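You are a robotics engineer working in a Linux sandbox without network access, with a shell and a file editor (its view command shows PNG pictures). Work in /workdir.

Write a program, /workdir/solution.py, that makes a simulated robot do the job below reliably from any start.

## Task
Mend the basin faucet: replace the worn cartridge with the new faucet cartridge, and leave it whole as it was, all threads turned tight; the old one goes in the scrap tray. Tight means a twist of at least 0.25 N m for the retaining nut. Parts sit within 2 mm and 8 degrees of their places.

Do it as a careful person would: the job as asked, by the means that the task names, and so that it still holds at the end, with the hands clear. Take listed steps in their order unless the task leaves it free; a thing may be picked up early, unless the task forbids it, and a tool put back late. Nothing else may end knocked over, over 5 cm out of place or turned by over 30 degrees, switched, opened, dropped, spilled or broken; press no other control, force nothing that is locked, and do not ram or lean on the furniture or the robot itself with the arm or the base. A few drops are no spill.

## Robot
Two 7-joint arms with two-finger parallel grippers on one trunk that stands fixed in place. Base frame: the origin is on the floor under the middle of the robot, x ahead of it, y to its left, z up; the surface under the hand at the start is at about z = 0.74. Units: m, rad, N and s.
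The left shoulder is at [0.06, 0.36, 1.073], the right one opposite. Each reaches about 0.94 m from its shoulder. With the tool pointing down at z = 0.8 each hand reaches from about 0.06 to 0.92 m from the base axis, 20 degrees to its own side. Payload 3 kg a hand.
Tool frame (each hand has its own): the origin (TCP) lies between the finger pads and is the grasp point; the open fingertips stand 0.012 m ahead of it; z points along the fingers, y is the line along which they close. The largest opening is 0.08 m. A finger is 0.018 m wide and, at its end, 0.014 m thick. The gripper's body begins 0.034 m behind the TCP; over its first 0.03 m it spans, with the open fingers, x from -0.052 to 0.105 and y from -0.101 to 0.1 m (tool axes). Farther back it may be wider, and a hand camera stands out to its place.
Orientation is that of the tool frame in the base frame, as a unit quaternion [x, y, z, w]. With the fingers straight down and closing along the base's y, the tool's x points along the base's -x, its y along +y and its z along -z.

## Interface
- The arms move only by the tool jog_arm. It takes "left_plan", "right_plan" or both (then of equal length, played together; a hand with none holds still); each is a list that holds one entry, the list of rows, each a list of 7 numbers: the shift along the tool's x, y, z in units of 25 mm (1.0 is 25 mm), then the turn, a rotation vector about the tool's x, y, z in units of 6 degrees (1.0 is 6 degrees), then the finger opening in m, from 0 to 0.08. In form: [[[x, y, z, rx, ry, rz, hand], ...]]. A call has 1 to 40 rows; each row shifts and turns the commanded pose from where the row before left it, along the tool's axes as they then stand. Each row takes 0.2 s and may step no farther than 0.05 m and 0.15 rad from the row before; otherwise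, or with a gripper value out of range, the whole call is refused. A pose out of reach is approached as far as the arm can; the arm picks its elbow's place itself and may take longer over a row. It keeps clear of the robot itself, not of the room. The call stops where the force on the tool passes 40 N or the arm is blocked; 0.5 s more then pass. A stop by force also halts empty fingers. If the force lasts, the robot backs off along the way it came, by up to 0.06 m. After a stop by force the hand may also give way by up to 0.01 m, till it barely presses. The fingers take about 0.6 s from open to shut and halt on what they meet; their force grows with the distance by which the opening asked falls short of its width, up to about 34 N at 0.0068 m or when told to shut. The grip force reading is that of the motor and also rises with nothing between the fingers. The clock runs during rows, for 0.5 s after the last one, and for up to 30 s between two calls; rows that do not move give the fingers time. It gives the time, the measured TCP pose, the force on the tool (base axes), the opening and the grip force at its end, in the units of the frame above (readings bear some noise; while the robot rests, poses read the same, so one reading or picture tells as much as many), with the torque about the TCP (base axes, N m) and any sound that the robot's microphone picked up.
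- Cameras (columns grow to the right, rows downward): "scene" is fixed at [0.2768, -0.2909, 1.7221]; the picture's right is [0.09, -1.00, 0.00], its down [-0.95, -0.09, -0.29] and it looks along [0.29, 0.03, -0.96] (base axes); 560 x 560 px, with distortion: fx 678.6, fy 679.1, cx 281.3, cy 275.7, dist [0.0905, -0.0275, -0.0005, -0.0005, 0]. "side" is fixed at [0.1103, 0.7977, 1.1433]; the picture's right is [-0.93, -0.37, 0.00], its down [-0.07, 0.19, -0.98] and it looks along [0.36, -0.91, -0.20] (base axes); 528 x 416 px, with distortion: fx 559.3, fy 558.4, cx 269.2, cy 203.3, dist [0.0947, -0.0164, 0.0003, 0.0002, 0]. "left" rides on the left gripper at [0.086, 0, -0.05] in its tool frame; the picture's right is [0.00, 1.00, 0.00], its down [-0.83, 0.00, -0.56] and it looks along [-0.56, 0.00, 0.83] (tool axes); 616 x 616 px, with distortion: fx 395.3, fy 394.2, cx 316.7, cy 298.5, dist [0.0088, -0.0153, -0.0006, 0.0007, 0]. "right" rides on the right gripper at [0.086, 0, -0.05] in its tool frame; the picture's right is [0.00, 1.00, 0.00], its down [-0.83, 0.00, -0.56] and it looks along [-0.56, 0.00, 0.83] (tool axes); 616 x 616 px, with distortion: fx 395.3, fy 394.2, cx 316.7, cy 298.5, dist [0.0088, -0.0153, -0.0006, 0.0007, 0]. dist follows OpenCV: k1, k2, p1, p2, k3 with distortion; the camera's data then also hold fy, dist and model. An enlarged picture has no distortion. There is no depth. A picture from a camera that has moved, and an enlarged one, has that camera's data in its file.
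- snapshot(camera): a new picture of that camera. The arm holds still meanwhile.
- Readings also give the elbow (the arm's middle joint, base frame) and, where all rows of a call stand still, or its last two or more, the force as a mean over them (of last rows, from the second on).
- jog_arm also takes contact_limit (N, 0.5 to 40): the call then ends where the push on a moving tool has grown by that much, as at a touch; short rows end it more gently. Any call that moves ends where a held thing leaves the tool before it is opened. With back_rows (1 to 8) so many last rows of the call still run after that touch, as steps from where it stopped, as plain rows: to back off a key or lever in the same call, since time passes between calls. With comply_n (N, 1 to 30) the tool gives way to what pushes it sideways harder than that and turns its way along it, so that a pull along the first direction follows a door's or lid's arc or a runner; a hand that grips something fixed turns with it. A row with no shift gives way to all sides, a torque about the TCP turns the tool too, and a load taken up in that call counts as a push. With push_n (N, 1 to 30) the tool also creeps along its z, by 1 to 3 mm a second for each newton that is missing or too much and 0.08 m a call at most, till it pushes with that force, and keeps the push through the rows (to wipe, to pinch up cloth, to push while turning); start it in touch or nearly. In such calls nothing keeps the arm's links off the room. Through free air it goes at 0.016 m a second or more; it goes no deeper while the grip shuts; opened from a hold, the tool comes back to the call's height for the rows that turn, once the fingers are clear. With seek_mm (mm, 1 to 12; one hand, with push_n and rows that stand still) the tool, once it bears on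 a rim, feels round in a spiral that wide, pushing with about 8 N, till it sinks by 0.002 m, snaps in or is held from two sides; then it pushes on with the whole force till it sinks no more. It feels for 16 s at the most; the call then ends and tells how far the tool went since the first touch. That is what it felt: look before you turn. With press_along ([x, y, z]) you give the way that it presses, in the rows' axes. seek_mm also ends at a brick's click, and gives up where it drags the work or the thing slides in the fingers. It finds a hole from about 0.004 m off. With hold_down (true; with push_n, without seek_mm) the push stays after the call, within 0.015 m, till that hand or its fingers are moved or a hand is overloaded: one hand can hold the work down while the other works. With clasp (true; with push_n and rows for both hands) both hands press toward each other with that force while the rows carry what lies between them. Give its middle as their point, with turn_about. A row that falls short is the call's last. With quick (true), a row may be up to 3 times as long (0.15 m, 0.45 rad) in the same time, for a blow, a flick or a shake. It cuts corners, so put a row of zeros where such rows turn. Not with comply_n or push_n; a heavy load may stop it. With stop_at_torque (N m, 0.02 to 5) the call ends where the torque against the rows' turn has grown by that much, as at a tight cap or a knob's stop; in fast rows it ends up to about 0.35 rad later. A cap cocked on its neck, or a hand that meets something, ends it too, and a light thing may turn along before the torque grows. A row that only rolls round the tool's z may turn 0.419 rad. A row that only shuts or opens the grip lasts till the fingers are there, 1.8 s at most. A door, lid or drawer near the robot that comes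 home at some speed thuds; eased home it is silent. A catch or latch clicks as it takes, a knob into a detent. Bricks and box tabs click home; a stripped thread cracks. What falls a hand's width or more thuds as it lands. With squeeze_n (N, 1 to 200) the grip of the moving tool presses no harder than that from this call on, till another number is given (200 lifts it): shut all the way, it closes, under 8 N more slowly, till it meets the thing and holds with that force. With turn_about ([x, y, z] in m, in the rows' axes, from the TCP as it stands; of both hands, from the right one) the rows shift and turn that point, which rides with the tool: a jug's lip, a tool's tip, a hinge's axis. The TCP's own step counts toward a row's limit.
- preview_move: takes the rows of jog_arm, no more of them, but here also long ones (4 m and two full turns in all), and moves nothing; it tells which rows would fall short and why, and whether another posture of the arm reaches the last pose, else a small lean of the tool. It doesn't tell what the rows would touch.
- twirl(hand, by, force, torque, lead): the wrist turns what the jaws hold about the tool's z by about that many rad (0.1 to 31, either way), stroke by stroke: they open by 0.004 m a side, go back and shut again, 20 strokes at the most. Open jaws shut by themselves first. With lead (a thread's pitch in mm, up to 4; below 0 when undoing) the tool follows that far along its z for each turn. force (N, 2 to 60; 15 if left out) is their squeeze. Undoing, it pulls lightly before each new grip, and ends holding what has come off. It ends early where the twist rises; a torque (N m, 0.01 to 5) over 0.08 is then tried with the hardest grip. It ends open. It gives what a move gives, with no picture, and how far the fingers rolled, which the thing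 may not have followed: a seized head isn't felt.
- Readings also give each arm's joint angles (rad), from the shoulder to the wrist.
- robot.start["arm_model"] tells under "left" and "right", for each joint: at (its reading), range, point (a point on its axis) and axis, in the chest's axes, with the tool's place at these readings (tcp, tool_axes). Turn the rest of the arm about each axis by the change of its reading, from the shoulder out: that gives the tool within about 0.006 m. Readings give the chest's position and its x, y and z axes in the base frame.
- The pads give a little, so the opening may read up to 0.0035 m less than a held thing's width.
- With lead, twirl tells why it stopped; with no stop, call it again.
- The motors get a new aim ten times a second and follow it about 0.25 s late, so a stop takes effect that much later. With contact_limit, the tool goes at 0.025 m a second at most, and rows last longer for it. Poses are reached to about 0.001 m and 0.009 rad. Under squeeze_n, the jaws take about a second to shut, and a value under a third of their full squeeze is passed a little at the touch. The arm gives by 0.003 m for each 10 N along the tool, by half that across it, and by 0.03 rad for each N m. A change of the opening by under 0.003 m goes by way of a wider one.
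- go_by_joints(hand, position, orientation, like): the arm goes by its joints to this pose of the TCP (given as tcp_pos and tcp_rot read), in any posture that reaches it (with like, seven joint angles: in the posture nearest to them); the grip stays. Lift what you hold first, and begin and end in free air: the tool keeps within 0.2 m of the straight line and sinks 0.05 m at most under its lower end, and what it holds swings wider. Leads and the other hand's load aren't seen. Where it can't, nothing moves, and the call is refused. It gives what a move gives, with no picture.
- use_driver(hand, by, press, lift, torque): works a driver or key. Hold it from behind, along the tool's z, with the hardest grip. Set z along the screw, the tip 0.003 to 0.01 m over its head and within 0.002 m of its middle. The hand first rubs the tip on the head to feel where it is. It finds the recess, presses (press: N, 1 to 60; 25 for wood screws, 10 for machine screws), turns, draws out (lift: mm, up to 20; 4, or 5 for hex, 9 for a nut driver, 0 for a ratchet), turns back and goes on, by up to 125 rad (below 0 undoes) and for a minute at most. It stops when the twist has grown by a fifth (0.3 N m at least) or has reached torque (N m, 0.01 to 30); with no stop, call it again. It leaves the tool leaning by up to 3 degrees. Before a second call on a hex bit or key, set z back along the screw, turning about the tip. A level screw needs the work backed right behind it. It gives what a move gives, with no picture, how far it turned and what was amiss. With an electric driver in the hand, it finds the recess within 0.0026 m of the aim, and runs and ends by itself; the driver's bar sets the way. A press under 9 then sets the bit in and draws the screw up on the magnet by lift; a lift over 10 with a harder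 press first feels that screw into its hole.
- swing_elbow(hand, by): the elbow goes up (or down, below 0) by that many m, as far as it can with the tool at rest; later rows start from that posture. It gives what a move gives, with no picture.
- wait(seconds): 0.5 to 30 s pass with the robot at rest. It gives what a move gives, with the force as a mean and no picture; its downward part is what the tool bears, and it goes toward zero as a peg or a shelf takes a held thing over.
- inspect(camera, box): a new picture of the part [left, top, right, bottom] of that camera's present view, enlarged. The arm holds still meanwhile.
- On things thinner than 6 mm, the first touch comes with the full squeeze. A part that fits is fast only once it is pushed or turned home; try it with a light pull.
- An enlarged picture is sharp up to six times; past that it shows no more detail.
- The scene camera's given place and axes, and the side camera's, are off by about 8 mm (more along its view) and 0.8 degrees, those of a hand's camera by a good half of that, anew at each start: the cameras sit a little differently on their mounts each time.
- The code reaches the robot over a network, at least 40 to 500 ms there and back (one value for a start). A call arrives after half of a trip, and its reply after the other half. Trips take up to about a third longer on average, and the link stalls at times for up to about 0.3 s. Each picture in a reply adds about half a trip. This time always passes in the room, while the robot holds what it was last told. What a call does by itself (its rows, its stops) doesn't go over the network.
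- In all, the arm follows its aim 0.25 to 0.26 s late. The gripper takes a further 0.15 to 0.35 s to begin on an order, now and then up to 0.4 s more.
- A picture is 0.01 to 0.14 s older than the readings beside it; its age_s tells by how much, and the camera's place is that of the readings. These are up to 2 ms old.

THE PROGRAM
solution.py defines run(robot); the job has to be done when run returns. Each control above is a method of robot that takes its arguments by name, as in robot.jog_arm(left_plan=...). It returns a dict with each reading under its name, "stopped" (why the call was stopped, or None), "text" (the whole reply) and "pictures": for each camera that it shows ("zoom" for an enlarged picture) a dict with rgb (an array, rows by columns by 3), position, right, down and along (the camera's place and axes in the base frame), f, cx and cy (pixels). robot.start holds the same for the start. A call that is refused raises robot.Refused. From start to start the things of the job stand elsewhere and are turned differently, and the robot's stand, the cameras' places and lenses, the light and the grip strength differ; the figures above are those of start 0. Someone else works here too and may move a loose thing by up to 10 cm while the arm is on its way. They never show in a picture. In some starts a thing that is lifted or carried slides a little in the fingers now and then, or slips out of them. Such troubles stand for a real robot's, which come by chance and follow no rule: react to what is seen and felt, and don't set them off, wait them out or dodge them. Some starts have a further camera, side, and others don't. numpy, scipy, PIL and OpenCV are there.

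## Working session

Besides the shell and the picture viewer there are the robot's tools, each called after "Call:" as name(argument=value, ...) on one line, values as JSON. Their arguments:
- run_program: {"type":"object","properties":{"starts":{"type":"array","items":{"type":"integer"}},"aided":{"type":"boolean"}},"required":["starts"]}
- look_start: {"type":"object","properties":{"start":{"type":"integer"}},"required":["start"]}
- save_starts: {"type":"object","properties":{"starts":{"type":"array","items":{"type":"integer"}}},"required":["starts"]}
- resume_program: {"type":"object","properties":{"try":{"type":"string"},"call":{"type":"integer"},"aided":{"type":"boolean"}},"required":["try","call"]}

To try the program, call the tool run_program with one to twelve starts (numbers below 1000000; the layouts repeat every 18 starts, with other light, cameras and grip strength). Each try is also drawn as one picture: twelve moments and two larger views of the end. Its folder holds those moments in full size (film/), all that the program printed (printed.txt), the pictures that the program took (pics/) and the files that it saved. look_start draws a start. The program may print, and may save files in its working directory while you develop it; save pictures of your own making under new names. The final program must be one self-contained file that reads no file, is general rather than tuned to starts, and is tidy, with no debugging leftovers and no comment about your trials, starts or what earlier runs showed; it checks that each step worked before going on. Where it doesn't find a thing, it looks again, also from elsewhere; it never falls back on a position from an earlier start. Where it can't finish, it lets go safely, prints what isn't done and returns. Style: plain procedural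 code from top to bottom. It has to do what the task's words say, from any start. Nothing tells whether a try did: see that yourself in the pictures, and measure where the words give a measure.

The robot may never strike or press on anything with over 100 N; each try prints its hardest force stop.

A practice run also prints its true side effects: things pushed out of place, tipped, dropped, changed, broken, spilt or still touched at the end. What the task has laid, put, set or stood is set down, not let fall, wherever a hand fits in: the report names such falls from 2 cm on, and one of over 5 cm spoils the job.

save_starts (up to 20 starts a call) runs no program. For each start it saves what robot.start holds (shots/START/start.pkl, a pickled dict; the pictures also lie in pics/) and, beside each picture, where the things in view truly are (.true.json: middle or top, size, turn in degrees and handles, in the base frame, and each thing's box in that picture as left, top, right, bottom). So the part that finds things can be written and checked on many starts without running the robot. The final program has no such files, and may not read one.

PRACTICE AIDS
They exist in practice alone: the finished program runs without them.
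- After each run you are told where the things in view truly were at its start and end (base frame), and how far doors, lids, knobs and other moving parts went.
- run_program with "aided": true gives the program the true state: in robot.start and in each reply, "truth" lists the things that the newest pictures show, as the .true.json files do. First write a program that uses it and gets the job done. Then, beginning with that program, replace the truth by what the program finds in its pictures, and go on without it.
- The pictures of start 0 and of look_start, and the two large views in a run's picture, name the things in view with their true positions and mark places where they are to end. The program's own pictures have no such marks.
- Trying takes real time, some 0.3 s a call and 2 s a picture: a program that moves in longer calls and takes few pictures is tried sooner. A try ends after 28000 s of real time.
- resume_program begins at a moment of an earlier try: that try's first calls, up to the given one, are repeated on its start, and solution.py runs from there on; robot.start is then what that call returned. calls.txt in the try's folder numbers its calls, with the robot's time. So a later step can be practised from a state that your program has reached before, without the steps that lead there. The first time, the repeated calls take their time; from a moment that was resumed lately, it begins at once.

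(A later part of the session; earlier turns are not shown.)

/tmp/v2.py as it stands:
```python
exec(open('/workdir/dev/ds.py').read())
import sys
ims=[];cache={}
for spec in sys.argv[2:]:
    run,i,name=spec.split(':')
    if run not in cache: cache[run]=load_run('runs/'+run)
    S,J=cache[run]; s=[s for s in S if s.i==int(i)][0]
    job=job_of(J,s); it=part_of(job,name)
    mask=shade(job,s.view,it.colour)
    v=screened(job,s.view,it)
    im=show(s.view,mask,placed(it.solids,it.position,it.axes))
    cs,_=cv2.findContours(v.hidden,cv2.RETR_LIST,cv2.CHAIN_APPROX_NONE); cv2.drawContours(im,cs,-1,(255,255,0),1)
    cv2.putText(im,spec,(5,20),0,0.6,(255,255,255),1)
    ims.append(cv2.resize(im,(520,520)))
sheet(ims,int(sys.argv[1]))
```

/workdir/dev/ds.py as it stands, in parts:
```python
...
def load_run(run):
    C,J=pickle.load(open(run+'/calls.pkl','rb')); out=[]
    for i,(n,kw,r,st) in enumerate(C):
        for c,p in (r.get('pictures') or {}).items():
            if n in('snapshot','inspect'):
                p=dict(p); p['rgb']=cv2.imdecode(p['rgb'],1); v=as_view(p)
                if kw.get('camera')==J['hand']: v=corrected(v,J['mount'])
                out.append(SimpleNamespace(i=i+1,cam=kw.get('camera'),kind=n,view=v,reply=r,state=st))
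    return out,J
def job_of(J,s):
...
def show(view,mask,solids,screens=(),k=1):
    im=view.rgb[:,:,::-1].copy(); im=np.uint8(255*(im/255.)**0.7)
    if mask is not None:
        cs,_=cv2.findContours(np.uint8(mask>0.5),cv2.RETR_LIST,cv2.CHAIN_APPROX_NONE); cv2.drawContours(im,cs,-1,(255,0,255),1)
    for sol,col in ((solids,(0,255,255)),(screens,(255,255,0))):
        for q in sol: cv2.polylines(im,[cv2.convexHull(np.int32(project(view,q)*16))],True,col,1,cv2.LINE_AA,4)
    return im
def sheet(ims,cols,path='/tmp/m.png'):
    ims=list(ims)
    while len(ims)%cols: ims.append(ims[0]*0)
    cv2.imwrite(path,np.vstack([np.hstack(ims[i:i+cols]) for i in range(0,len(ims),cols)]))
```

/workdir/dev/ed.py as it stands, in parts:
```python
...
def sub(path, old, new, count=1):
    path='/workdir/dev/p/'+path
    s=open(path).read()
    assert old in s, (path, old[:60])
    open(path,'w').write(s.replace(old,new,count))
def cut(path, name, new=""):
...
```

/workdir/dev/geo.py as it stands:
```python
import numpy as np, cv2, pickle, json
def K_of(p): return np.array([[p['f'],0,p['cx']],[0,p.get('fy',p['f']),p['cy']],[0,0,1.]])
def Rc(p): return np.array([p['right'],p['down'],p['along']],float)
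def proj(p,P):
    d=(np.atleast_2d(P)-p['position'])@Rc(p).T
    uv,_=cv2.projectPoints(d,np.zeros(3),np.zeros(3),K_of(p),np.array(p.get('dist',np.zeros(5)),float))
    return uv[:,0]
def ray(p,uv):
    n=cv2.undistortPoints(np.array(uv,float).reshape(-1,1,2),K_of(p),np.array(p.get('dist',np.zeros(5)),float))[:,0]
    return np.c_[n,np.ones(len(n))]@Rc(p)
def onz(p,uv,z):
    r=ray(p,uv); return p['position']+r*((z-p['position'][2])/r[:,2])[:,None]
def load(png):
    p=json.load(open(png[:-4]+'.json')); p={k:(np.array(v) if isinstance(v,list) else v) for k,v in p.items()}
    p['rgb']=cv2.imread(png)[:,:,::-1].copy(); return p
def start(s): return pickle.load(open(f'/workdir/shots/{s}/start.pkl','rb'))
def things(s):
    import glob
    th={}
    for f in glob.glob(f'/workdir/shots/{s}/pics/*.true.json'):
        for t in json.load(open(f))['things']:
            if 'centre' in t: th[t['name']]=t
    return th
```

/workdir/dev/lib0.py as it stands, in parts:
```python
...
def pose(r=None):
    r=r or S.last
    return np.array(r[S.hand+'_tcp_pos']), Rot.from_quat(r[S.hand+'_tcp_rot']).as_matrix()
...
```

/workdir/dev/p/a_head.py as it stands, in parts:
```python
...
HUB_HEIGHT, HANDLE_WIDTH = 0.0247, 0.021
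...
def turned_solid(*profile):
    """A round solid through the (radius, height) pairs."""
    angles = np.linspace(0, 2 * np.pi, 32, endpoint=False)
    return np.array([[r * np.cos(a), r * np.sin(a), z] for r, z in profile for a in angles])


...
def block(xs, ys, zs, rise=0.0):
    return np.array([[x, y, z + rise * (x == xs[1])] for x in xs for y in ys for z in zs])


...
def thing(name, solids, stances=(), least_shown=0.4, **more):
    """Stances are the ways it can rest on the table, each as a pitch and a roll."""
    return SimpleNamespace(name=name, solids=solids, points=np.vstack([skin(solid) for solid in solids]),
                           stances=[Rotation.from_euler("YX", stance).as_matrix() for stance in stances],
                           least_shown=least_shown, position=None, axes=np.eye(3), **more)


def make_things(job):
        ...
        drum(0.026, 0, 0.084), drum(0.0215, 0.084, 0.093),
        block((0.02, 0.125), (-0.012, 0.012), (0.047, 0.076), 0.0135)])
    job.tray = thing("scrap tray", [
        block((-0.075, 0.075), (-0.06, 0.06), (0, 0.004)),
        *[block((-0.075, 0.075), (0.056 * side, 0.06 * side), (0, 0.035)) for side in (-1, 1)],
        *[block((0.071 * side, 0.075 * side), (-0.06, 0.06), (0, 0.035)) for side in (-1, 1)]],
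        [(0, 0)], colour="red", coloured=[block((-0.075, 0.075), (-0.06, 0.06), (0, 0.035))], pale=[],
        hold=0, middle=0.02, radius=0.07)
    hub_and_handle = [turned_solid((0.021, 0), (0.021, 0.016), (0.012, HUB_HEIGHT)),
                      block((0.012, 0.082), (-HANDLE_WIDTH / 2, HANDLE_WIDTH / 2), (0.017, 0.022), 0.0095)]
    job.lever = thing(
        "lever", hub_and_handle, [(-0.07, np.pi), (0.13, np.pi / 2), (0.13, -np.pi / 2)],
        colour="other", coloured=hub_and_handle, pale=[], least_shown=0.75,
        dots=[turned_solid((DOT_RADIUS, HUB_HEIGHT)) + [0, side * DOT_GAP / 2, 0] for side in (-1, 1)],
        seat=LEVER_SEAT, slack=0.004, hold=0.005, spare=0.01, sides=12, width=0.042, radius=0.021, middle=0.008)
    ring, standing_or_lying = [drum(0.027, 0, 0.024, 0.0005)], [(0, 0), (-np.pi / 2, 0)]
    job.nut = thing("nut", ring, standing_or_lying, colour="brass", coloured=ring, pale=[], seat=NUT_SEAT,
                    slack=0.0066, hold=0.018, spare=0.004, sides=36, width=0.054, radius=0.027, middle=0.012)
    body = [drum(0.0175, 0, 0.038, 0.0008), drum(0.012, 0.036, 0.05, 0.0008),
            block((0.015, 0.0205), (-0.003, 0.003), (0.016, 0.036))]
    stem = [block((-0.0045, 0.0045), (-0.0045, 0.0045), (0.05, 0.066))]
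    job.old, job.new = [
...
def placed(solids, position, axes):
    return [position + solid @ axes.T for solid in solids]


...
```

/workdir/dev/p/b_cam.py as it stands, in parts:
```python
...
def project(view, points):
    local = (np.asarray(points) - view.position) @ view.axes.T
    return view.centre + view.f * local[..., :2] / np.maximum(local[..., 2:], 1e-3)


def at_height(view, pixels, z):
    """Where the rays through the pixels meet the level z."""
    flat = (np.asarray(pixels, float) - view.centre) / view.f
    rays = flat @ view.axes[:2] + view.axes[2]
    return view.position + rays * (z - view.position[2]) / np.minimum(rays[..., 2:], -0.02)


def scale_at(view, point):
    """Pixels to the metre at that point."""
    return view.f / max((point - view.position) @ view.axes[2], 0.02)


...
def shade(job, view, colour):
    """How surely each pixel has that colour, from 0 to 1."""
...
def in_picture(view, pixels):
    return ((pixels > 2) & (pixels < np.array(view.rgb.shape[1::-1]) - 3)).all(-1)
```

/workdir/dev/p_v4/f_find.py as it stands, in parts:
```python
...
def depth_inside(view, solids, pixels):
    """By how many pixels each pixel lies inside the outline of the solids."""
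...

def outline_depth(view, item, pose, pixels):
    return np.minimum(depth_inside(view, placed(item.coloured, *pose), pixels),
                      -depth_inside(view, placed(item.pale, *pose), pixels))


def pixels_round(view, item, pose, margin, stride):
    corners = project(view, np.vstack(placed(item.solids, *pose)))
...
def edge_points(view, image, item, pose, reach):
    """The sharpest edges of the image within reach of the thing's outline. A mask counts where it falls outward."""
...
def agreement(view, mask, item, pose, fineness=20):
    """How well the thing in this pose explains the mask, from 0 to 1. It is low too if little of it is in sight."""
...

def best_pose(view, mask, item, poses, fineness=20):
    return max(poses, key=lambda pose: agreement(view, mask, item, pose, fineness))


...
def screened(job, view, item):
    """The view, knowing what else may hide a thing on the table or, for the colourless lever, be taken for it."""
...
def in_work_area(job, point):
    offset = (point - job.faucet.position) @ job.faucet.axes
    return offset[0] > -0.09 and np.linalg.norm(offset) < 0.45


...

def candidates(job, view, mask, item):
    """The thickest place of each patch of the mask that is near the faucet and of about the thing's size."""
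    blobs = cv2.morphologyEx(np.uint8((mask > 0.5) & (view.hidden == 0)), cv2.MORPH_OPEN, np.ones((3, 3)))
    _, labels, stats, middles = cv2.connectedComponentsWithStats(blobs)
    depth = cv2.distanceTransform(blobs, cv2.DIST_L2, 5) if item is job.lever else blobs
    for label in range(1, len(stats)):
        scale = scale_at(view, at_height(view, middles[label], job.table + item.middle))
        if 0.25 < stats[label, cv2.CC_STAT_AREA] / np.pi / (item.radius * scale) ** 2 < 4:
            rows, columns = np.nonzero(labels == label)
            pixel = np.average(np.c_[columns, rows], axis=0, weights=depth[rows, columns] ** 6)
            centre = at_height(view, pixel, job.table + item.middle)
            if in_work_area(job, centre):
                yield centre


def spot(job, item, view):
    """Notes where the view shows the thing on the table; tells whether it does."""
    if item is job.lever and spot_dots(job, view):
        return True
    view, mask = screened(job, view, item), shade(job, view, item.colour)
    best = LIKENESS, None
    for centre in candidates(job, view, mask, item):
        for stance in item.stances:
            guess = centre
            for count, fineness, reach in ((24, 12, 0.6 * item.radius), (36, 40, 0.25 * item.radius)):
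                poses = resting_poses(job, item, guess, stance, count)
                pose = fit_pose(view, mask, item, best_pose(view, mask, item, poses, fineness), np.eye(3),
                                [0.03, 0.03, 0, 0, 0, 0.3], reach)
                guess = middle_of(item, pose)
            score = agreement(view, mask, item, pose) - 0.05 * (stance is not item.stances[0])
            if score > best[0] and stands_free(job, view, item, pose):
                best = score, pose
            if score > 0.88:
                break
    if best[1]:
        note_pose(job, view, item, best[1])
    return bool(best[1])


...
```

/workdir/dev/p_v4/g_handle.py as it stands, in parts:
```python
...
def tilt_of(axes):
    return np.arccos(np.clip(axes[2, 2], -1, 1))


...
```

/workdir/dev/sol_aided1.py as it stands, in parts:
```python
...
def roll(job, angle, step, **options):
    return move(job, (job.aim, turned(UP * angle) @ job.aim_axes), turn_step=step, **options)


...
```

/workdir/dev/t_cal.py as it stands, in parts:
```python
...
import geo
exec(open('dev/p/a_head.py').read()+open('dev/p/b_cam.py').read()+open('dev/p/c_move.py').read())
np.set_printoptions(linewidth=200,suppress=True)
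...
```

```bash
cd /workdir && for s in 210 216; do echo == $s; cut -c1-170 runs/039_start$s/log.txt | tail -32; done
```

```text
== 210
 451.4 #153 find lever at [ 122.5 -331.5   25.7] y-105 t176 ERR [-47.6 529.9  24.3] y-98.9 truetilt 91
 451.4 #154 TEXT ['right hand would fall short: row 1 (row 1: the arm would meet the other arm; short by 0.028 m and 0.436 rad; another posture of the arm reaches the las
 451.4 #155 TEXT ['right hand would fall short: row 1 (row 1: the arm would meet the other arm; short by 0.005 m and 0.087 rad; another posture of the arm reaches the las
 451.4 #157 TEXT ['right hand would fall short: row 1 (row 1: the arm would meet the other arm; short by 0.029 m and 0.454 rad; another posture of the arm reaches the las
 451.4 #159 TEXT ['right hand would fall short: row 1 (row 1: the arm would meet the other arm; short by 0.006 m and 0.105 rad; another posture of the arm reaches the las
 451.4 #160 TEXT ['right hand would fall short: row 1 (row 1: the arm would meet the other arm; short by 0.029 m and 0.454 rad; another posture of the arm reaches the las
 451.4 #162 TEXT ['right hand would fall short: row 1 (row 1: the arm would meet the other arm; short by 0.009 m and 0.14 rad; another posture of the arm reaches the last
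 451.4 #163 choose_grip yaw -135 pitch -23 way 0 cost 4.13
 489.3 #165 TEXT ['right hand out of reach, approached as far as the arm can: row 21 (row 21: the arm would meet the other arm; short by 0.003 m and 0.105 rad)']
 489.3 #166 check_place True lever at [ 122.5 -331.5   25.7] y-105 t176 ERR [-47.6 529.9  24.3] y-98.9 truetilt 91
 490.2 #167 TEXT ['right hand out of reach, approached as far as the arm can: row 1 (row 1: the arm would meet the other arm; short by 0.003 m and 0.122 rad)']
 491.0 #168 TEXT ['right hand out of reach, approached as far as the arm can: row 1 (row 1: the arm would meet the other arm; short by 0.003 m and 0.122 rad)']
 491.8 #169 TEXT ['right hand out of reach, approached as far as the arm can: row 1 (row 1: the arm would meet the other arm; short by 0.003 m and 0.122 rad)']
 500.4 #171 take_loose FAILED
 505.3 #175 find lever at [ 122.2 -331.3   25.7] y-104 t176 ERR [-47.2 529.7  24.3] y-98.1 truetilt 91
 505.3 #178 TEXT ['right hand would fall short: row 1 (row 1: the arm would meet the other arm; short by 0.009 m and 0.105 rad; another posture of the arm reaches the las
 505.3 #182 choose_grip yaw -104 pitch -23 way 0 cost 4.32
 548.3 #184 check_place True lever at [ 122.2 -331.3   25.7] y-104 t176 ERR [-47.2 529.7  24.3] y-98.1 truetilt 91
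 551.7 #187 take_loose FAILED
 554.0 #188 TEXT ['right hand out of reach, approached as far as the arm can: row 6 (row 6: the arm would meet the other arm; short by 0.003 m and 0.0 rad)']
 554.0 #191 find lever at [ 123.5 -329.7   25.7] y-94 t176 ERR [-48.5 528.1  24.3] y-87.8 truetilt 91
 554.0 #192 TEXT ['right hand would fall short: row 1 (row 1: the arm would meet the other arm; short by 0.156 m and 2.967 rad; another posture of the arm reaches the las
 554.0 #194 TEXT ['right hand would fall short: row 1 (row 1: the arm would meet the other arm; short by 0.153 m and 2.967 rad; another posture of the arm reaches the las
 554.0 #195 TEXT ['right hand would fall short: row 1 (row 1: the arm would meet the other arm; short by 0.156 m and 2.967 rad; another posture of the arm reaches the las
 554.0 #196 TEXT ['right hand would fall short: row 1 (row 1: the arm would meet the other arm; short by 0.149 m and 0.454 rad; another posture of the arm reaches the las
 554.0 #198 TEXT ['right hand would fall short: row 1 (row 1: the arm would meet the other arm; short by 0.142 m and 0.349 rad; another posture of the arm reaches the las
 554.0 #199 choose_grip yaw -124 pitch -17 way 0 cost 4.25
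 554.0 #199 !! glide Refused('it found no way there; nothing moved')
 554.0 #199 !! take_loose Refused('it found no way there; nothing moved')
 554.0 #199 !! bring Refused('it found no way there; nothing moved')
 601.0 #202 TEXT ['right hand out of reach, approached as far as the arm can: row 1 (row 1: the arm would meet the other arm; short by 0.01 m and 0.0 rad)']
 601.0 #202 END
== 216
  40.8 #20 measure_faucet [ 0.6399 -0.32    0.8887] -0.21
  66.4 #28 find scrap tray at [  86.4 -195.8    0. ] y-123 t0 ERR [ 0.2 -0.8  0.5] y179.3 truetilt 0
  73.7 #32 find new cartridge at [ 93.2 -41.7   0. ] y-62 t0 ERR [ 0.1  0.4 -0. ] y0.0 truetilt 0
  91.4 #37 TEXT ['heard: pop']
  91.4 #38 choose_set_down [0.072 0.088 0.012] yaw 66 pitch 0
 116.5 #41 DROP ('lever', 6) from [ 50.  61. 129.]
 116.5 #42 LANDED [220.  24.  -4.] yaw 146 tilt 176
 118.8 #43 !! glide Slipped()
 140.5 #51 find lever at [167.9  59.5  25.7] y-34 t176 ERR [ 52.5 -35.2  29.4] y179.8 truetilt 176
 140.5 #53 choose_grip yaw 26 pitch -6 way 0 cost 3.40
 156.1 #55 check_place True lever at [167.9  59.5  25.7] y-34 t176 ERR [ 52.5 -35.2  29.4] y179.8 truetilt 176
 163.3 #58 take_loose FAILED
 166.9 #62 find lever at [168.5  60.1  25.7] y-34 t176 ERR [ 51.6 -36.2  29.4] y-179.6 truetilt 176
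 166.9 #64 choose_grip yaw -5 pitch 0 way 0 cost 3.41
 183.2 #66 check_place True lever at [168.5  60.1  25.7] y-34 t176 ERR [ 51.6 -36.2  29.4] y-179.6 truetilt 176
 190.1 #70 check_place True lever at [168.5  61.2  25.7] y-34 t176 ERR [ 51.2 -36.8  29.4] y-178.6 truetilt 176
 192.5 #72 choose_set_down [ 0.169 -0.072  0.02 ] yaw -44 pitch 0
 215.3 #73 measure_held False lever at [167.7 -71.4  78.1] y-74 t176 inhand [-1.1 -0.2 -5.3]
 353.7 #115 !! find GiveUp('the lever was not found')
 353.7 #115 !! bring GiveUp('the lever was not found')
 368.1 #118 END
```

```bash
cd /workdir && python /tmp/v2.py 3 039_start216:78:lever 039_start216:80:lever 039_start216:82:lever 039_start216:84:lever 039_start216:89:lever 039_start210:89:lever
```

```text
(no output)
```

View /tmp/m.png

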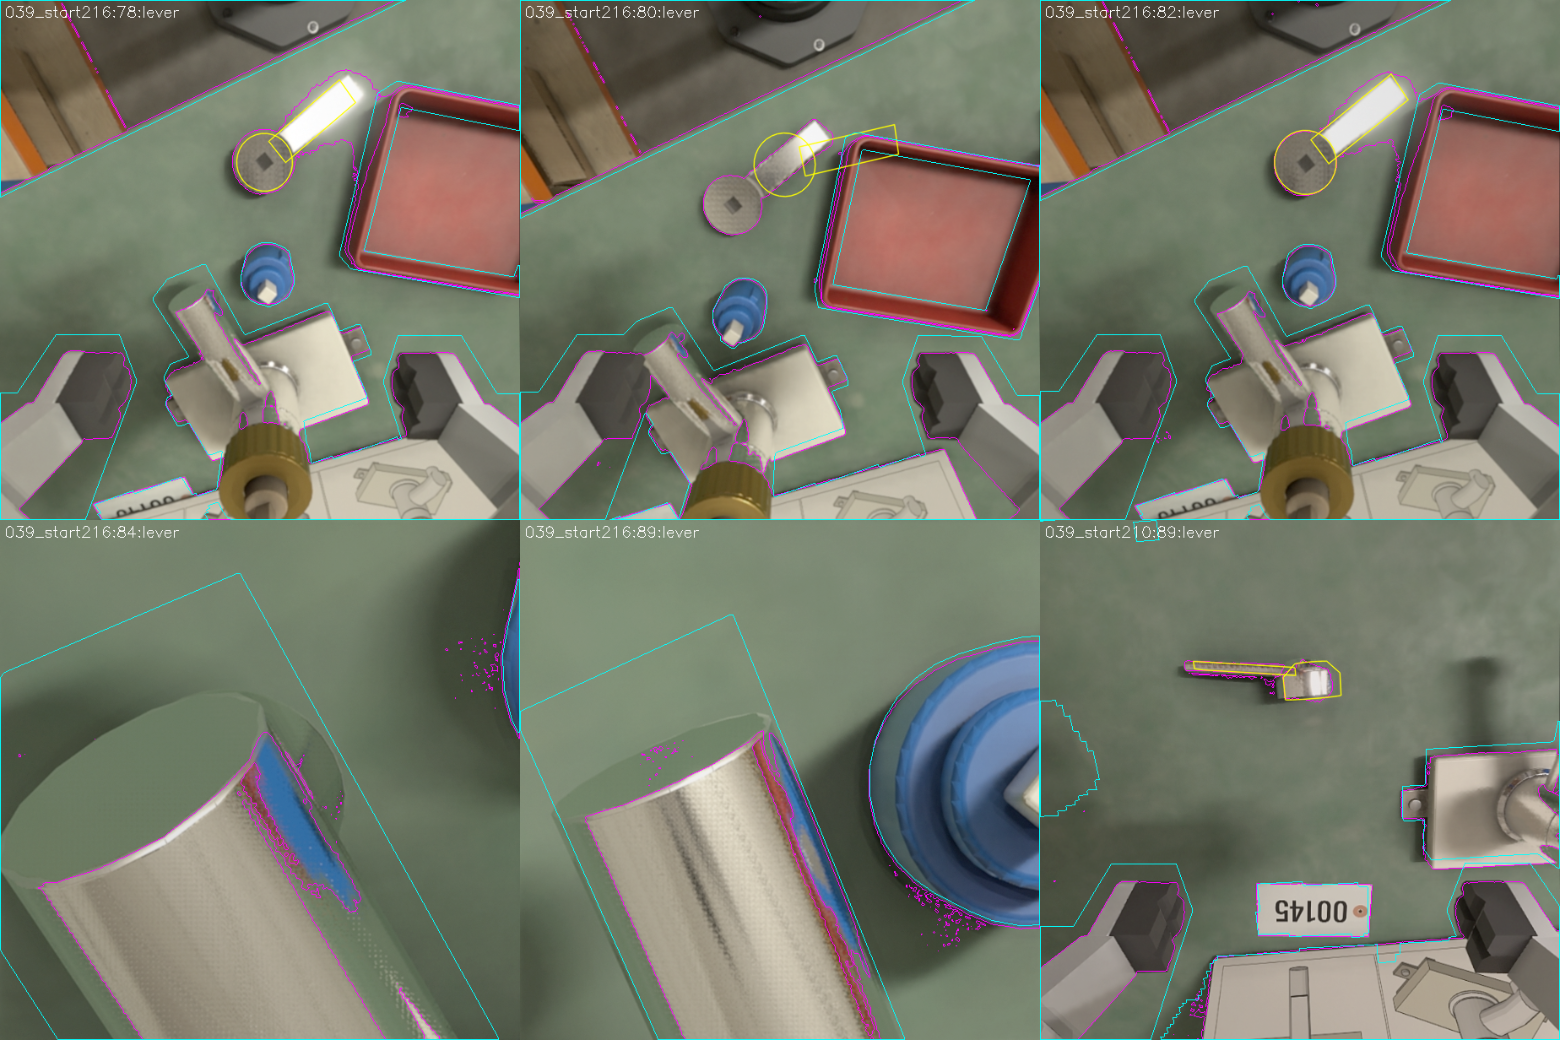

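```bash
cd /workdir && cat dev/base.py; cat dev/t_spot.py; cat > /tmp/collect.py <<'E'
exec(open('/workdir/dev/ds.py').read())
import glob,os
out=[]
for run in sorted(glob.glob('runs/0[23]*')):
    if not os.path.exists(run+'/calls.pkl'): continue
    try: S,J=load_run(run)
    except Exception as e: print(run,'x',e); continue
    n=0
    for s in S:
        if s.cam!=J.get('hand') or not s.state: continue
        t=[t for t in s.reply.get('truth',[]) if t['name']=='faucet lever' and 'centre' in t]
        if t and t[0]['tilt']>60 and s.state['held']!='lever':
            p=project(s.view,np.array(t[0]['centre']))
            if in_picture(s.view,p): n+=1; out.append((run,s.i,s.kind,t[0]['tilt']))
    print(run,n,sorted(set(o[3] for o in out if o[0]==run)))
pickle.dump(out,open('/tmp/lever_set.pkl','wb'))
E
python /tmp/collect.py
```

```text
import sys,pickle,glob,json; sys.path.insert(0,'/workdir/dev')
import geo
for f_ in sorted(glob.glob('/workdir/dev/p/[a-y]_*.py')): exec(compile(open(f_).read(),f_,'exec'))
np.set_printoptions(linewidth=200,suppress=True)
def V(png,mount=None):
    v=as_view(geo.load(png)); return v if mount is None else corrected(v,mount)
def circ(c,r,n=90,R=np.eye(3)):
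    a=np.linspace(0,2*np.pi,n); return c+(np.c_[np.cos(a),np.sin(a),0*a]*r)@R.T
def draw(im,v,P,col=(0,255,255),k=1):
    cv2.polylines(im,[np.round((project(v,P)*k+(k-1)/2)*16).astype(np.int32)],False,col,1,cv2.LINE_AA,4)
exec(open('/workdir/dev/ds.py').read())
import time,sys
def test(run,calls,name,draw=True):
    S,J=load_run('runs/'+run); ims=[]
    for s in S:
        if s.i not in calls: continue
        job=job_of(J,s); tmp=SimpleNamespace(); make_things(tmp); job.faucet.solids=tmp.faucet.solids
        it=part_of(job,name); t0=time.time(); r=spot(job,it,s.view); t=truth(s.reply,name)
        tc=[q for q in s.reply['truth'] if q['name']==NAMES[name] and 'centre' in q]
        v=screened(job,s.view,it); m=shade(job,s.view,it.colour)
        print(run,s.i,r,'tilt %.0f'%np.degrees(tilt_of(it.axes)),'agree %.2f'%agreement(v,m,it,(it.position,it.axes)),tc and (tc[0]['tilt'],((it.position+it.axes@{'lever':[0.031,0,0.0157],'nut':[0,0,.012]}.get(name,[.0015,0,.033])-tc[0]['centre'])*1000).round(1)),'%.1fs'%(time.time()-t0))
        im=show(s.view,m*(v.hidden==0),placed(it.solids,it.position,it.axes) if r else [])
        ims.append(cv2.resize(im,(400,400)))
    return ims
if __name__=="__main__":
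    ims=test('031_start0',range(45,66),'lever')[:4]+test('031_start11',range(44,54),'lever')[:2]+test('031_start14',range(44,54),'lever')[:2]+test('031_start6',range(172,176),'worn cartridge')[:1]
    pass
runs/020_start0 0 []
runs/021_start0 0 []
runs/022_start1 0 []
runs/022_start10 0 []
runs/022_start13 0 []
runs/022_start2 0 []
runs/022_start3 0 []
runs/022_start4 0 []
runs/022_start5 0 []
runs/022_start7 0 []
runs/022_start8 0 []
runs/022_start9 0 []
runs/026_start1 0 []
runs/026_start2 0 []
runs/026_start5 0 []
runs/026_start7 0 []
runs/026_start8 0 []
runs/026_start9 0 []
runs/031_start0 8 [175]
runs/031_start11 2 [175]
runs/031_start14 3 [175]
runs/031_start6 0 []
runs/032_start6 0 []
runs/033_start6 0 []
runs/034_start3 0 []
runs/035_start0 36 [91, 92, 175]
runs/035_start11 7 [175, 176]
runs/035_start14 20 [91, 175]
runs/036_start200 0 []
runs/036_start201 0 []
runs/036_start202 0 []
runs/036_start203 0 []
runs/036_start204 0 []
runs/036_start205 0 []
runs/036_start206 0 []
runs/036_start207 0 []
runs/036_start208 0 []
runs/039_start209 0 []
runs/039_start210 14 [91, 175]
runs/039_start211 20 [91, 175]
runs/039_start212 0 []
runs/039_start213 0 []
runs/039_start214 5 [175]
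runs/039_start215 0 []
runs/039_start216 26 [175, 176]
```

```bash
cd /workdir && cat > /tmp/crops.py <<'E'
exec(open('/workdir/dev/ds.py').read())
L=pickle.load(open('/tmp/lever_set.pkl','rb')); cache={}; ims=[]; keep=[]
for run,i,kind,tilt in L:
    if run not in cache: cache[run]=load_run(run)
    S,J=cache[run]; s=[s for s in S if s.i==i][0]
    c=np.array([t for t in s.reply['truth'] if t['name']=='faucet lever'][0]['centre'])
    d=np.linalg.norm(c-s.view.position)
    if d<0.2 or c[2]>0.78: continue
    keep.append((run,i,kind,tilt,c,s,J))
    if kind!='snapshot': continue
    p=project(s.view,c); h=0.065*scale_at(s.view,c); k=130/h
    M=np.array([[k,0,130-k*p[0]],[0,k,130-k*p[1]]])
    im=cv2.warpAffine(s.view.rgb[:,:,::-1],M,(260,260),flags=cv2.INTER_CUBIC)
    im=np.uint8(255*(im/255.)**0.75)
    cv2.putText(im,'%s:%d'%(run[5:].replace('_start','s'),i),(3,14),0,0.5,(255,255,255),1); ims.append((tilt,im))
print(len(keep),len(ims))
pickle.dump(keep,open('/tmp/lever_keep.pkl','wb'))
side=[im for t,im in ims if t<120]; up=[im for t,im in ims if t>120]
print(len(side),len(up))
sheet(side[:18]+up[::max(1,len(up)//12)][:12],6)
E
python /tmp/crops.py
```

```text
108 89
12 77
```

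View /tmp/m.png

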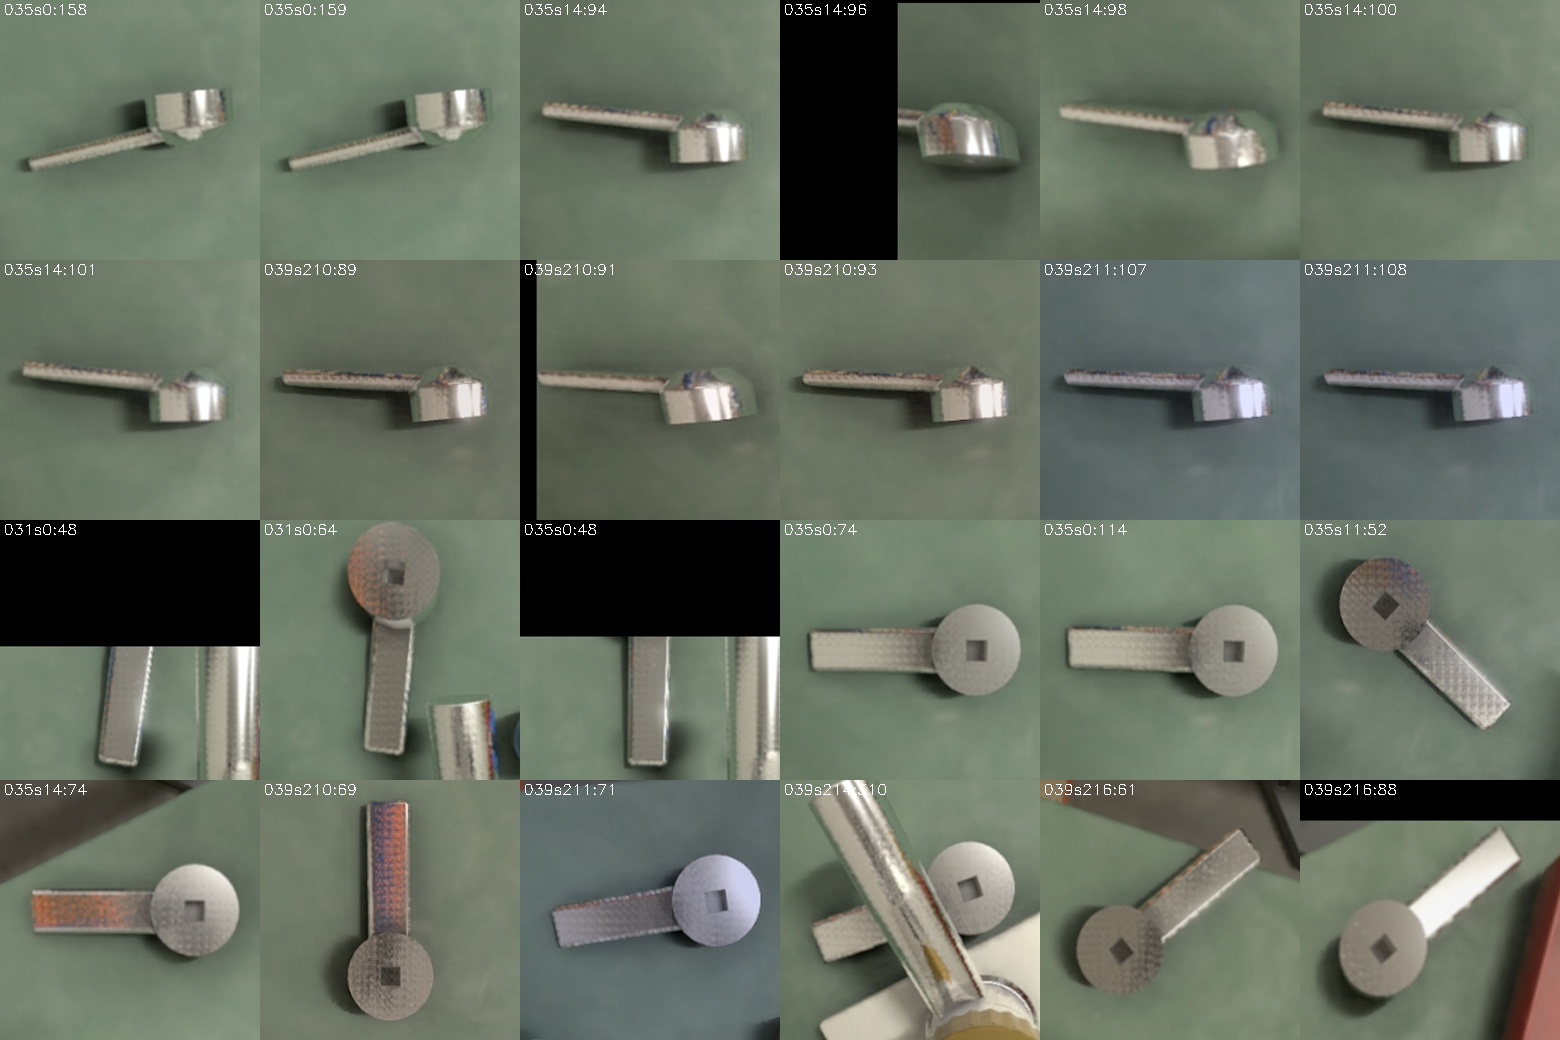

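```bash
cd /workdir && cp -r dev/p dev/p_v5 && cat > dev/t_lever.py <<'E'
exec(open('/workdir/dev/ds.py').read())
import time,sys
from multiprocessing import Pool
keep=pickle.load(open('/tmp/lever_keep.pkl','rb'))
spot_dots=lambda job,view: False
def one(k):
    run,i,kind,tilt,c,s,J=keep[k]
    job=job_of(J,s); tmp=SimpleNamespace(); make_things(tmp); job.faucet.solids=tmp.faucet.solids
    it=job.lever; t0=time.time(); r=spot(job,it,s.view)
    err=(it.position+it.axes@[0.031,0,0.0157]-c)*1000
    v=screened(job,s.view,it); m=shade(job,s.view,it.colour)
    good=r and np.linalg.norm(err[:2])<4 and abs(np.degrees(tilt_of(it.axes))-tilt)<20
    p=project(s.view,c); h=0.075*scale_at(s.view,c); q=130/h
    im=show(s.view,m*(v.hidden==0),placed(it.solids,it.position,it.axes) if r else [])
    im=cv2.warpAffine(im,np.array([[q,0,130-q*p[0]],[0,q,130-q*p[1]]]),(260,260),flags=cv2.INTER_CUBIC)
    name='%s:%d'%(run[5:].replace('_start','s'),i)
    cv2.putText(im,name,(3,14),0,0.5,(255,255,255),1)
    sc=(likeness if 'likeness' in globals() else agreement)(v,m,it,(it.position,it.axes))
    whole=in_picture(s.view,p+0.045*scale_at(s.view,c)*np.array([[1,1],[-1,-1]])).all()
    return name,kind,tilt,r,good,err.round(1),sc,time.time()-t0,im,whole
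if __name__=="__main__":
    cv2.setNumThreads(1)
    with Pool(2) as P: R=P.map(one,range(len(keep)))
    W=[r for r in R if r[9]]
    print('whole in view',len(W),'good',sum(r[4] for r in W),'wrong',sum(r[3] and not r[4] for r in R),'time %.1f'%np.mean([r[7] for r in R]))
    for lab,sel in (('side',[r for r in W if r[2]<120 and r[4]]),('up',[r for r in W if r[2]>120 and r[4]])):
        print(lab,len(sel),'score',np.percentile([r[6] for r in sel],[0,10,50]).round(2),'err',np.percentile([np.linalg.norm(r[5][:2]) for r in sel],[50,90,100]).round(1))
    bad=[r for r in R if not r[4] and (r[9] or r[3])]
    for r in bad: print(r[:4],r[5] if r[3] else '','%.2f'%r[6])
    if bad: sheet([r[8] for r in bad[:24]],6)
E
export OMP_NUM_THREADS=1; time python dev/t_lever.py
```

```text
whole in view 91 good 70 wrong 24 time 5.6Traceback (most recent call last):
  File "/workdir/dev/t_lever.py", line 27, in <module>
    print(lab,len(sel),'score',np.percentile([r[6] for r in sel],[0,10,50]).round(2),'err',np.percentile([np.linalg.norm(r[5][:2]) for r in sel],[50,90,100]).round(1))
                               ~~~~~~~~~~~~~^^^^^^^^^^^^^^^^^^^^^^^^^^^^^^^
    return _quantile_unchecked(
        a, q, axis, out, overwrite_input, method, keepdims, weights)
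    return _ureduce(a,
                    func=_quantile_ureduce_func,
    ...<5 lines>...
                    overwrite_input=overwrite_input,
                    method=method)
    r = func(a, **kwargs)
    result = _quantile(arr,
                       quantiles=q,
    ...<2 lines>...
                       out=out,
                       weights=wgt)
    slices_having_nans = np.isnan(arr[-1, ...])
                                  ~~~^^^^^^^^^
IndexError: index -1 is out of bounds for axis 0 with size 0

real	5m24.853s
user	9m45.364s
sys	0m12.665s
```

```bash
cd /workdir && python - <<'E'
s=open('dev/t_lever.py').read()
s=s.replace("        print(lab,len(sel)","        if sel: print(lab,len(sel)")
s=s.replace("P.map(one,range(len(keep)))","P.map(one,[k for k in range(len(keep)) if eval(sys.argv[1] if len(sys.argv)>1 else 'True',{'k':k,'tilt':keep[k][3],'run':keep[k][0]})])")
open('dev/t_lever.py','w').write(s)
E
export OMP_NUM_THREADS=1; time python dev/t_lever.py "tilt<120 or '216' in run"
```

```text
whole in view 29 good 10 wrong 18 time 6.0
up 10 score [0.9  0.9  0.93] err [0.4 0.6 0.8]
('035s0:158', 'snapshot', 91, True) [ 0.4 -5.7  0. ] 0.67
('035s0:159', 'snapshot', 91, True) [ 0.4 -6.   0. ] 0.67
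('035s0:160', 'inspect', 91, True) [ 0.2 -4.9  0. ] 0.70
('035s14:94', 'snapshot', 91, False)  0.64
('035s14:98', 'snapshot', 91, True) [ 0.  -6.9 -0.1] 0.66
('035s14:100', 'snapshot', 91, True) [ 0.  -6.1 -0.1] 0.66
('035s14:101', 'snapshot', 91, True) [-0.1 -6.  -0.1] 0.66
('035s14:102', 'inspect', 91, True) [-0.6 -6.1 -0.1] 0.66
('039s210:89', 'snapshot', 91, False)  0.69
('039s210:91', 'snapshot', 91, True) [  1.4 -11.6  -0.1] 0.73
('039s210:93', 'snapshot', 91, False)  0.55
('039s211:107', 'snapshot', 91, True) [ 2.6 -4.9 -0.1] 0.69
('039s211:108', 'snapshot', 91, True) [ 2.7 -4.7 -0.1] 0.68
('039s211:109', 'inspect', 91, True) [ 1.7 -4.7 -0.1] 0.72
('039s216:78', 'snapshot', 175, True) [ 4.3 44.9  0.2] 0.68
('039s216:82', 'snapshot', 175, True) [ 6.5 46.5  0.2] 0.65
('039s216:83', 'snapshot', 175, True) [ 6.4 44.9  0.2] 0.68
('039s216:95', 'snapshot', 175, True) [1.2 1.8 5. ] 0.82
('039s216:96', 'snapshot', 175, True) [1.2 1.8 5. ] 0.81
('039s216:104', 'snapshot', 175, True) [ 6.3 48.1  0.2] 0.66
('039s216:105', 'snapshot', 175, True) [ 5.6 46.5  0.2] 0.67
real	2m9.484s
user	3m43.874s
sys	0m4.644s
```

View /tmp/m.png

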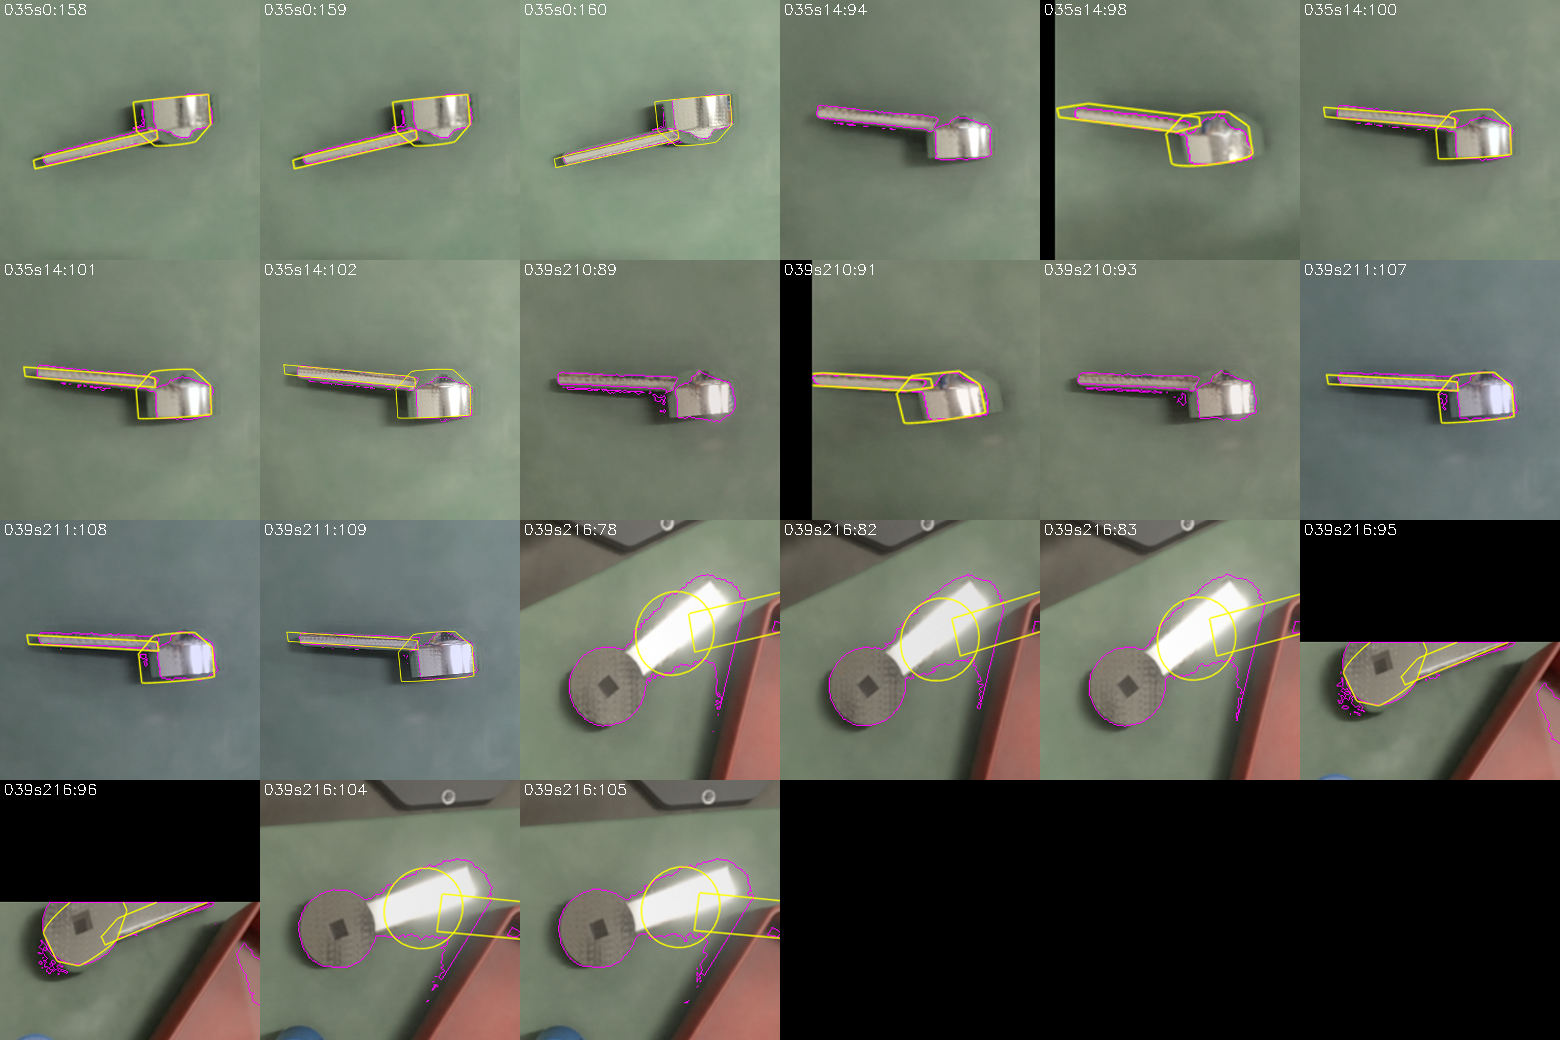

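```bash
cd /workdir && python - <<'E'
exec(open('dev/ed.py').read())
sub('a_head.py','''    """Stances are the ways it can rest on the table, each as a pitch and a roll."""
''','''    """Stances are the ways it can rest on the table, each as a pitch and a roll."""
    more.setdefault("coloured_lying", more.get("coloured"))
''')
sub('a_head.py','''    hub_and_handle = [turned_solid((0.021, 0), (0.021, 0.016), (0.012, HUB_HEIGHT)),
                      block((0.012, 0.082), (-HANDLE_WIDTH / 2, HANDLE_WIDTH / 2), (0.017, 0.022), 0.0095)]
    job.lever = thing(
        "lever", hub_and_handle, [(-0.07, np.pi), (0.13, np.pi / 2), (0.13, -np.pi / 2)],
        colour="other", coloured=hub_and_handle, pale=[], least_shown=0.75,
''','''    hub = turned_solid((0.021, 0), (0.021, 0.016), (0.012, HUB_HEIGHT))
    handle = block((0.012, 0.082), (-HANDLE_WIDTH / 2, HANDLE_WIDTH / 2), (0.017, 0.022), 0.0095)
    not_mirroring = turned_solid((0.021, 0), (0.021, 0.016), (0.002, HUB_HEIGHT)) * [0.74, 1, 1]
    job.lever = thing(
        "lever", [hub, handle], [(-0.07, np.pi), (0.13, np.pi / 2), (0.13, -np.pi / 2)],
        colour="other", coloured=[hub, handle], coloured_lying=[not_mirroring, handle], pale=[], least_shown=0.75,
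''')
cut('f_find.py','outline_depth','''
def outline_depth(view, item, pose, pixels):
    coloured = item.coloured if abs(pose[1][2, 2]) > 0.5 else item.coloured_lying
    return np.minimum(depth_inside(view, placed(coloured, *pose), pixels),
                      -depth_inside(view, placed(item.pale, *pose), pixels))
''')
sub('f_find.py','''def best_pose(''','''def edge_support(view, item, pose):
    """Of the edges near the thing's outline, the share that lies on it."""
    points = edge_points(view, cv2.GaussianBlur(np.float32(view.rgb), (0, 0), 0.7), item, pose, 0.004)
    return (np.abs(outline_depth(view, item, pose, points)) < 0.0013 * scale_at(view, pose[0])).sum() / max(len(points), 20)


def likeness(view, mask, item, pose):
    """Glare blurs the mask of a colourless thing, so its edges count too."""
    share = 0.5 * (item.colour == "other")
    return (1 - share) * agreement(view, mask, item, pose) + (share and share * edge_support(view, item, pose))


def best_pose(''')
cut('f_find.py','candidates','''
def thick_places(blob, apart):
    """The two thickest places of a blob."""
    depth, places = cv2.distanceTransform(np.uint8(blob), cv2.DIST_L2, 5), []
    for _ in range(2):
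        places.append(cv2.minMaxLoc(depth)[1::2])
        cv2.circle(depth, places[-1][1], int(apart), 0, -1)
    return [pixel for thickness, pixel in places if thickness > 0.6 * places[0][0]]


def candidates(job, view, mask, item):
    """Where the thing's middle may be: in patches of the mask that are near the faucet and of about its size."""
    blobs = cv2.morphologyEx(np.uint8((mask > 0.5) & (view.hidden == 0)), cv2.MORPH_OPEN, np.ones((3, 3)))
    _, labels, stats, middles = cv2.connectedComponentsWithStats(blobs)
    for label in range(1, len(stats)):
        radius = item.radius * scale_at(view, at_height(view, middles[label], job.table + item.middle))
        if 0.25 < stats[label, cv2.CC_STAT_AREA] / np.pi / radius ** 2 < 4:
            pixels = thick_places(labels == label, 2 * radius) if item is job.lever else [middles[label]]
            yield from (centre for centre in at_height(view, pixels, job.table + item.middle) if in_work_area(job, centre))
''')
sub('f_find.py','score = agreement(view, mask, item, pose) - 0.05','score = likeness(view, mask, item, pose) - 0.05')
E
export OMP_NUM_THREADS=1; time python dev/t_lever.py
```

```text
whole in view 91 good 79 wrong 9 time 7.9
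side 4 score [0.71 0.72 0.76] err [0.9 1.9 2.3]
up 75 score [0.65 0.79 0.89] err [0.6 1.1 1.6]
('031s0:48', 'snapshot', 175, True) [6.7 0.3 5. ] 0.73
('031s0:54', 'snapshot', 175, True) [ 0.7 -1.1  5. ] 0.78
('035s0:160', 'inspect', 91, False)  0.74
('035s11:48', 'snapshot', 175, True) [6.3 4.5 5. ] 0.65
('035s14:94', 'snapshot', 91, True) [128.6 166.5  -0.1] 0.69
('035s14:96', 'snapshot', 91, True) [130.5 139.1  -0.1] 0.67
('035s14:100', 'snapshot', 91, True) [123.9 170.8  -4.9] 0.63
('035s14:102', 'inspect', 91, False)  0.62
('039s210:53', 'snapshot', 175, True) [11.9 17.3  0.1] 0.76
('039s210:89', 'snapshot', 91, False)  0.47
('039s210:91', 'snapshot', 91, True) [ 1.9 -6.7 -0.1] 0.66
('039s210:93', 'snapshot', 91, False)  0.62
('039s211:107', 'snapshot', 91, False)  0.46
('039s211:108', 'snapshot', 91, False)  0.61
('039s211:109', 'inspect', 91, False)  0.62
('039s214:306', 'snapshot', 175, True) [ 0.9 20.4  0.1] 0.75
real	7m18.677s
user	13m54.473s
sys	0m10.726s
```

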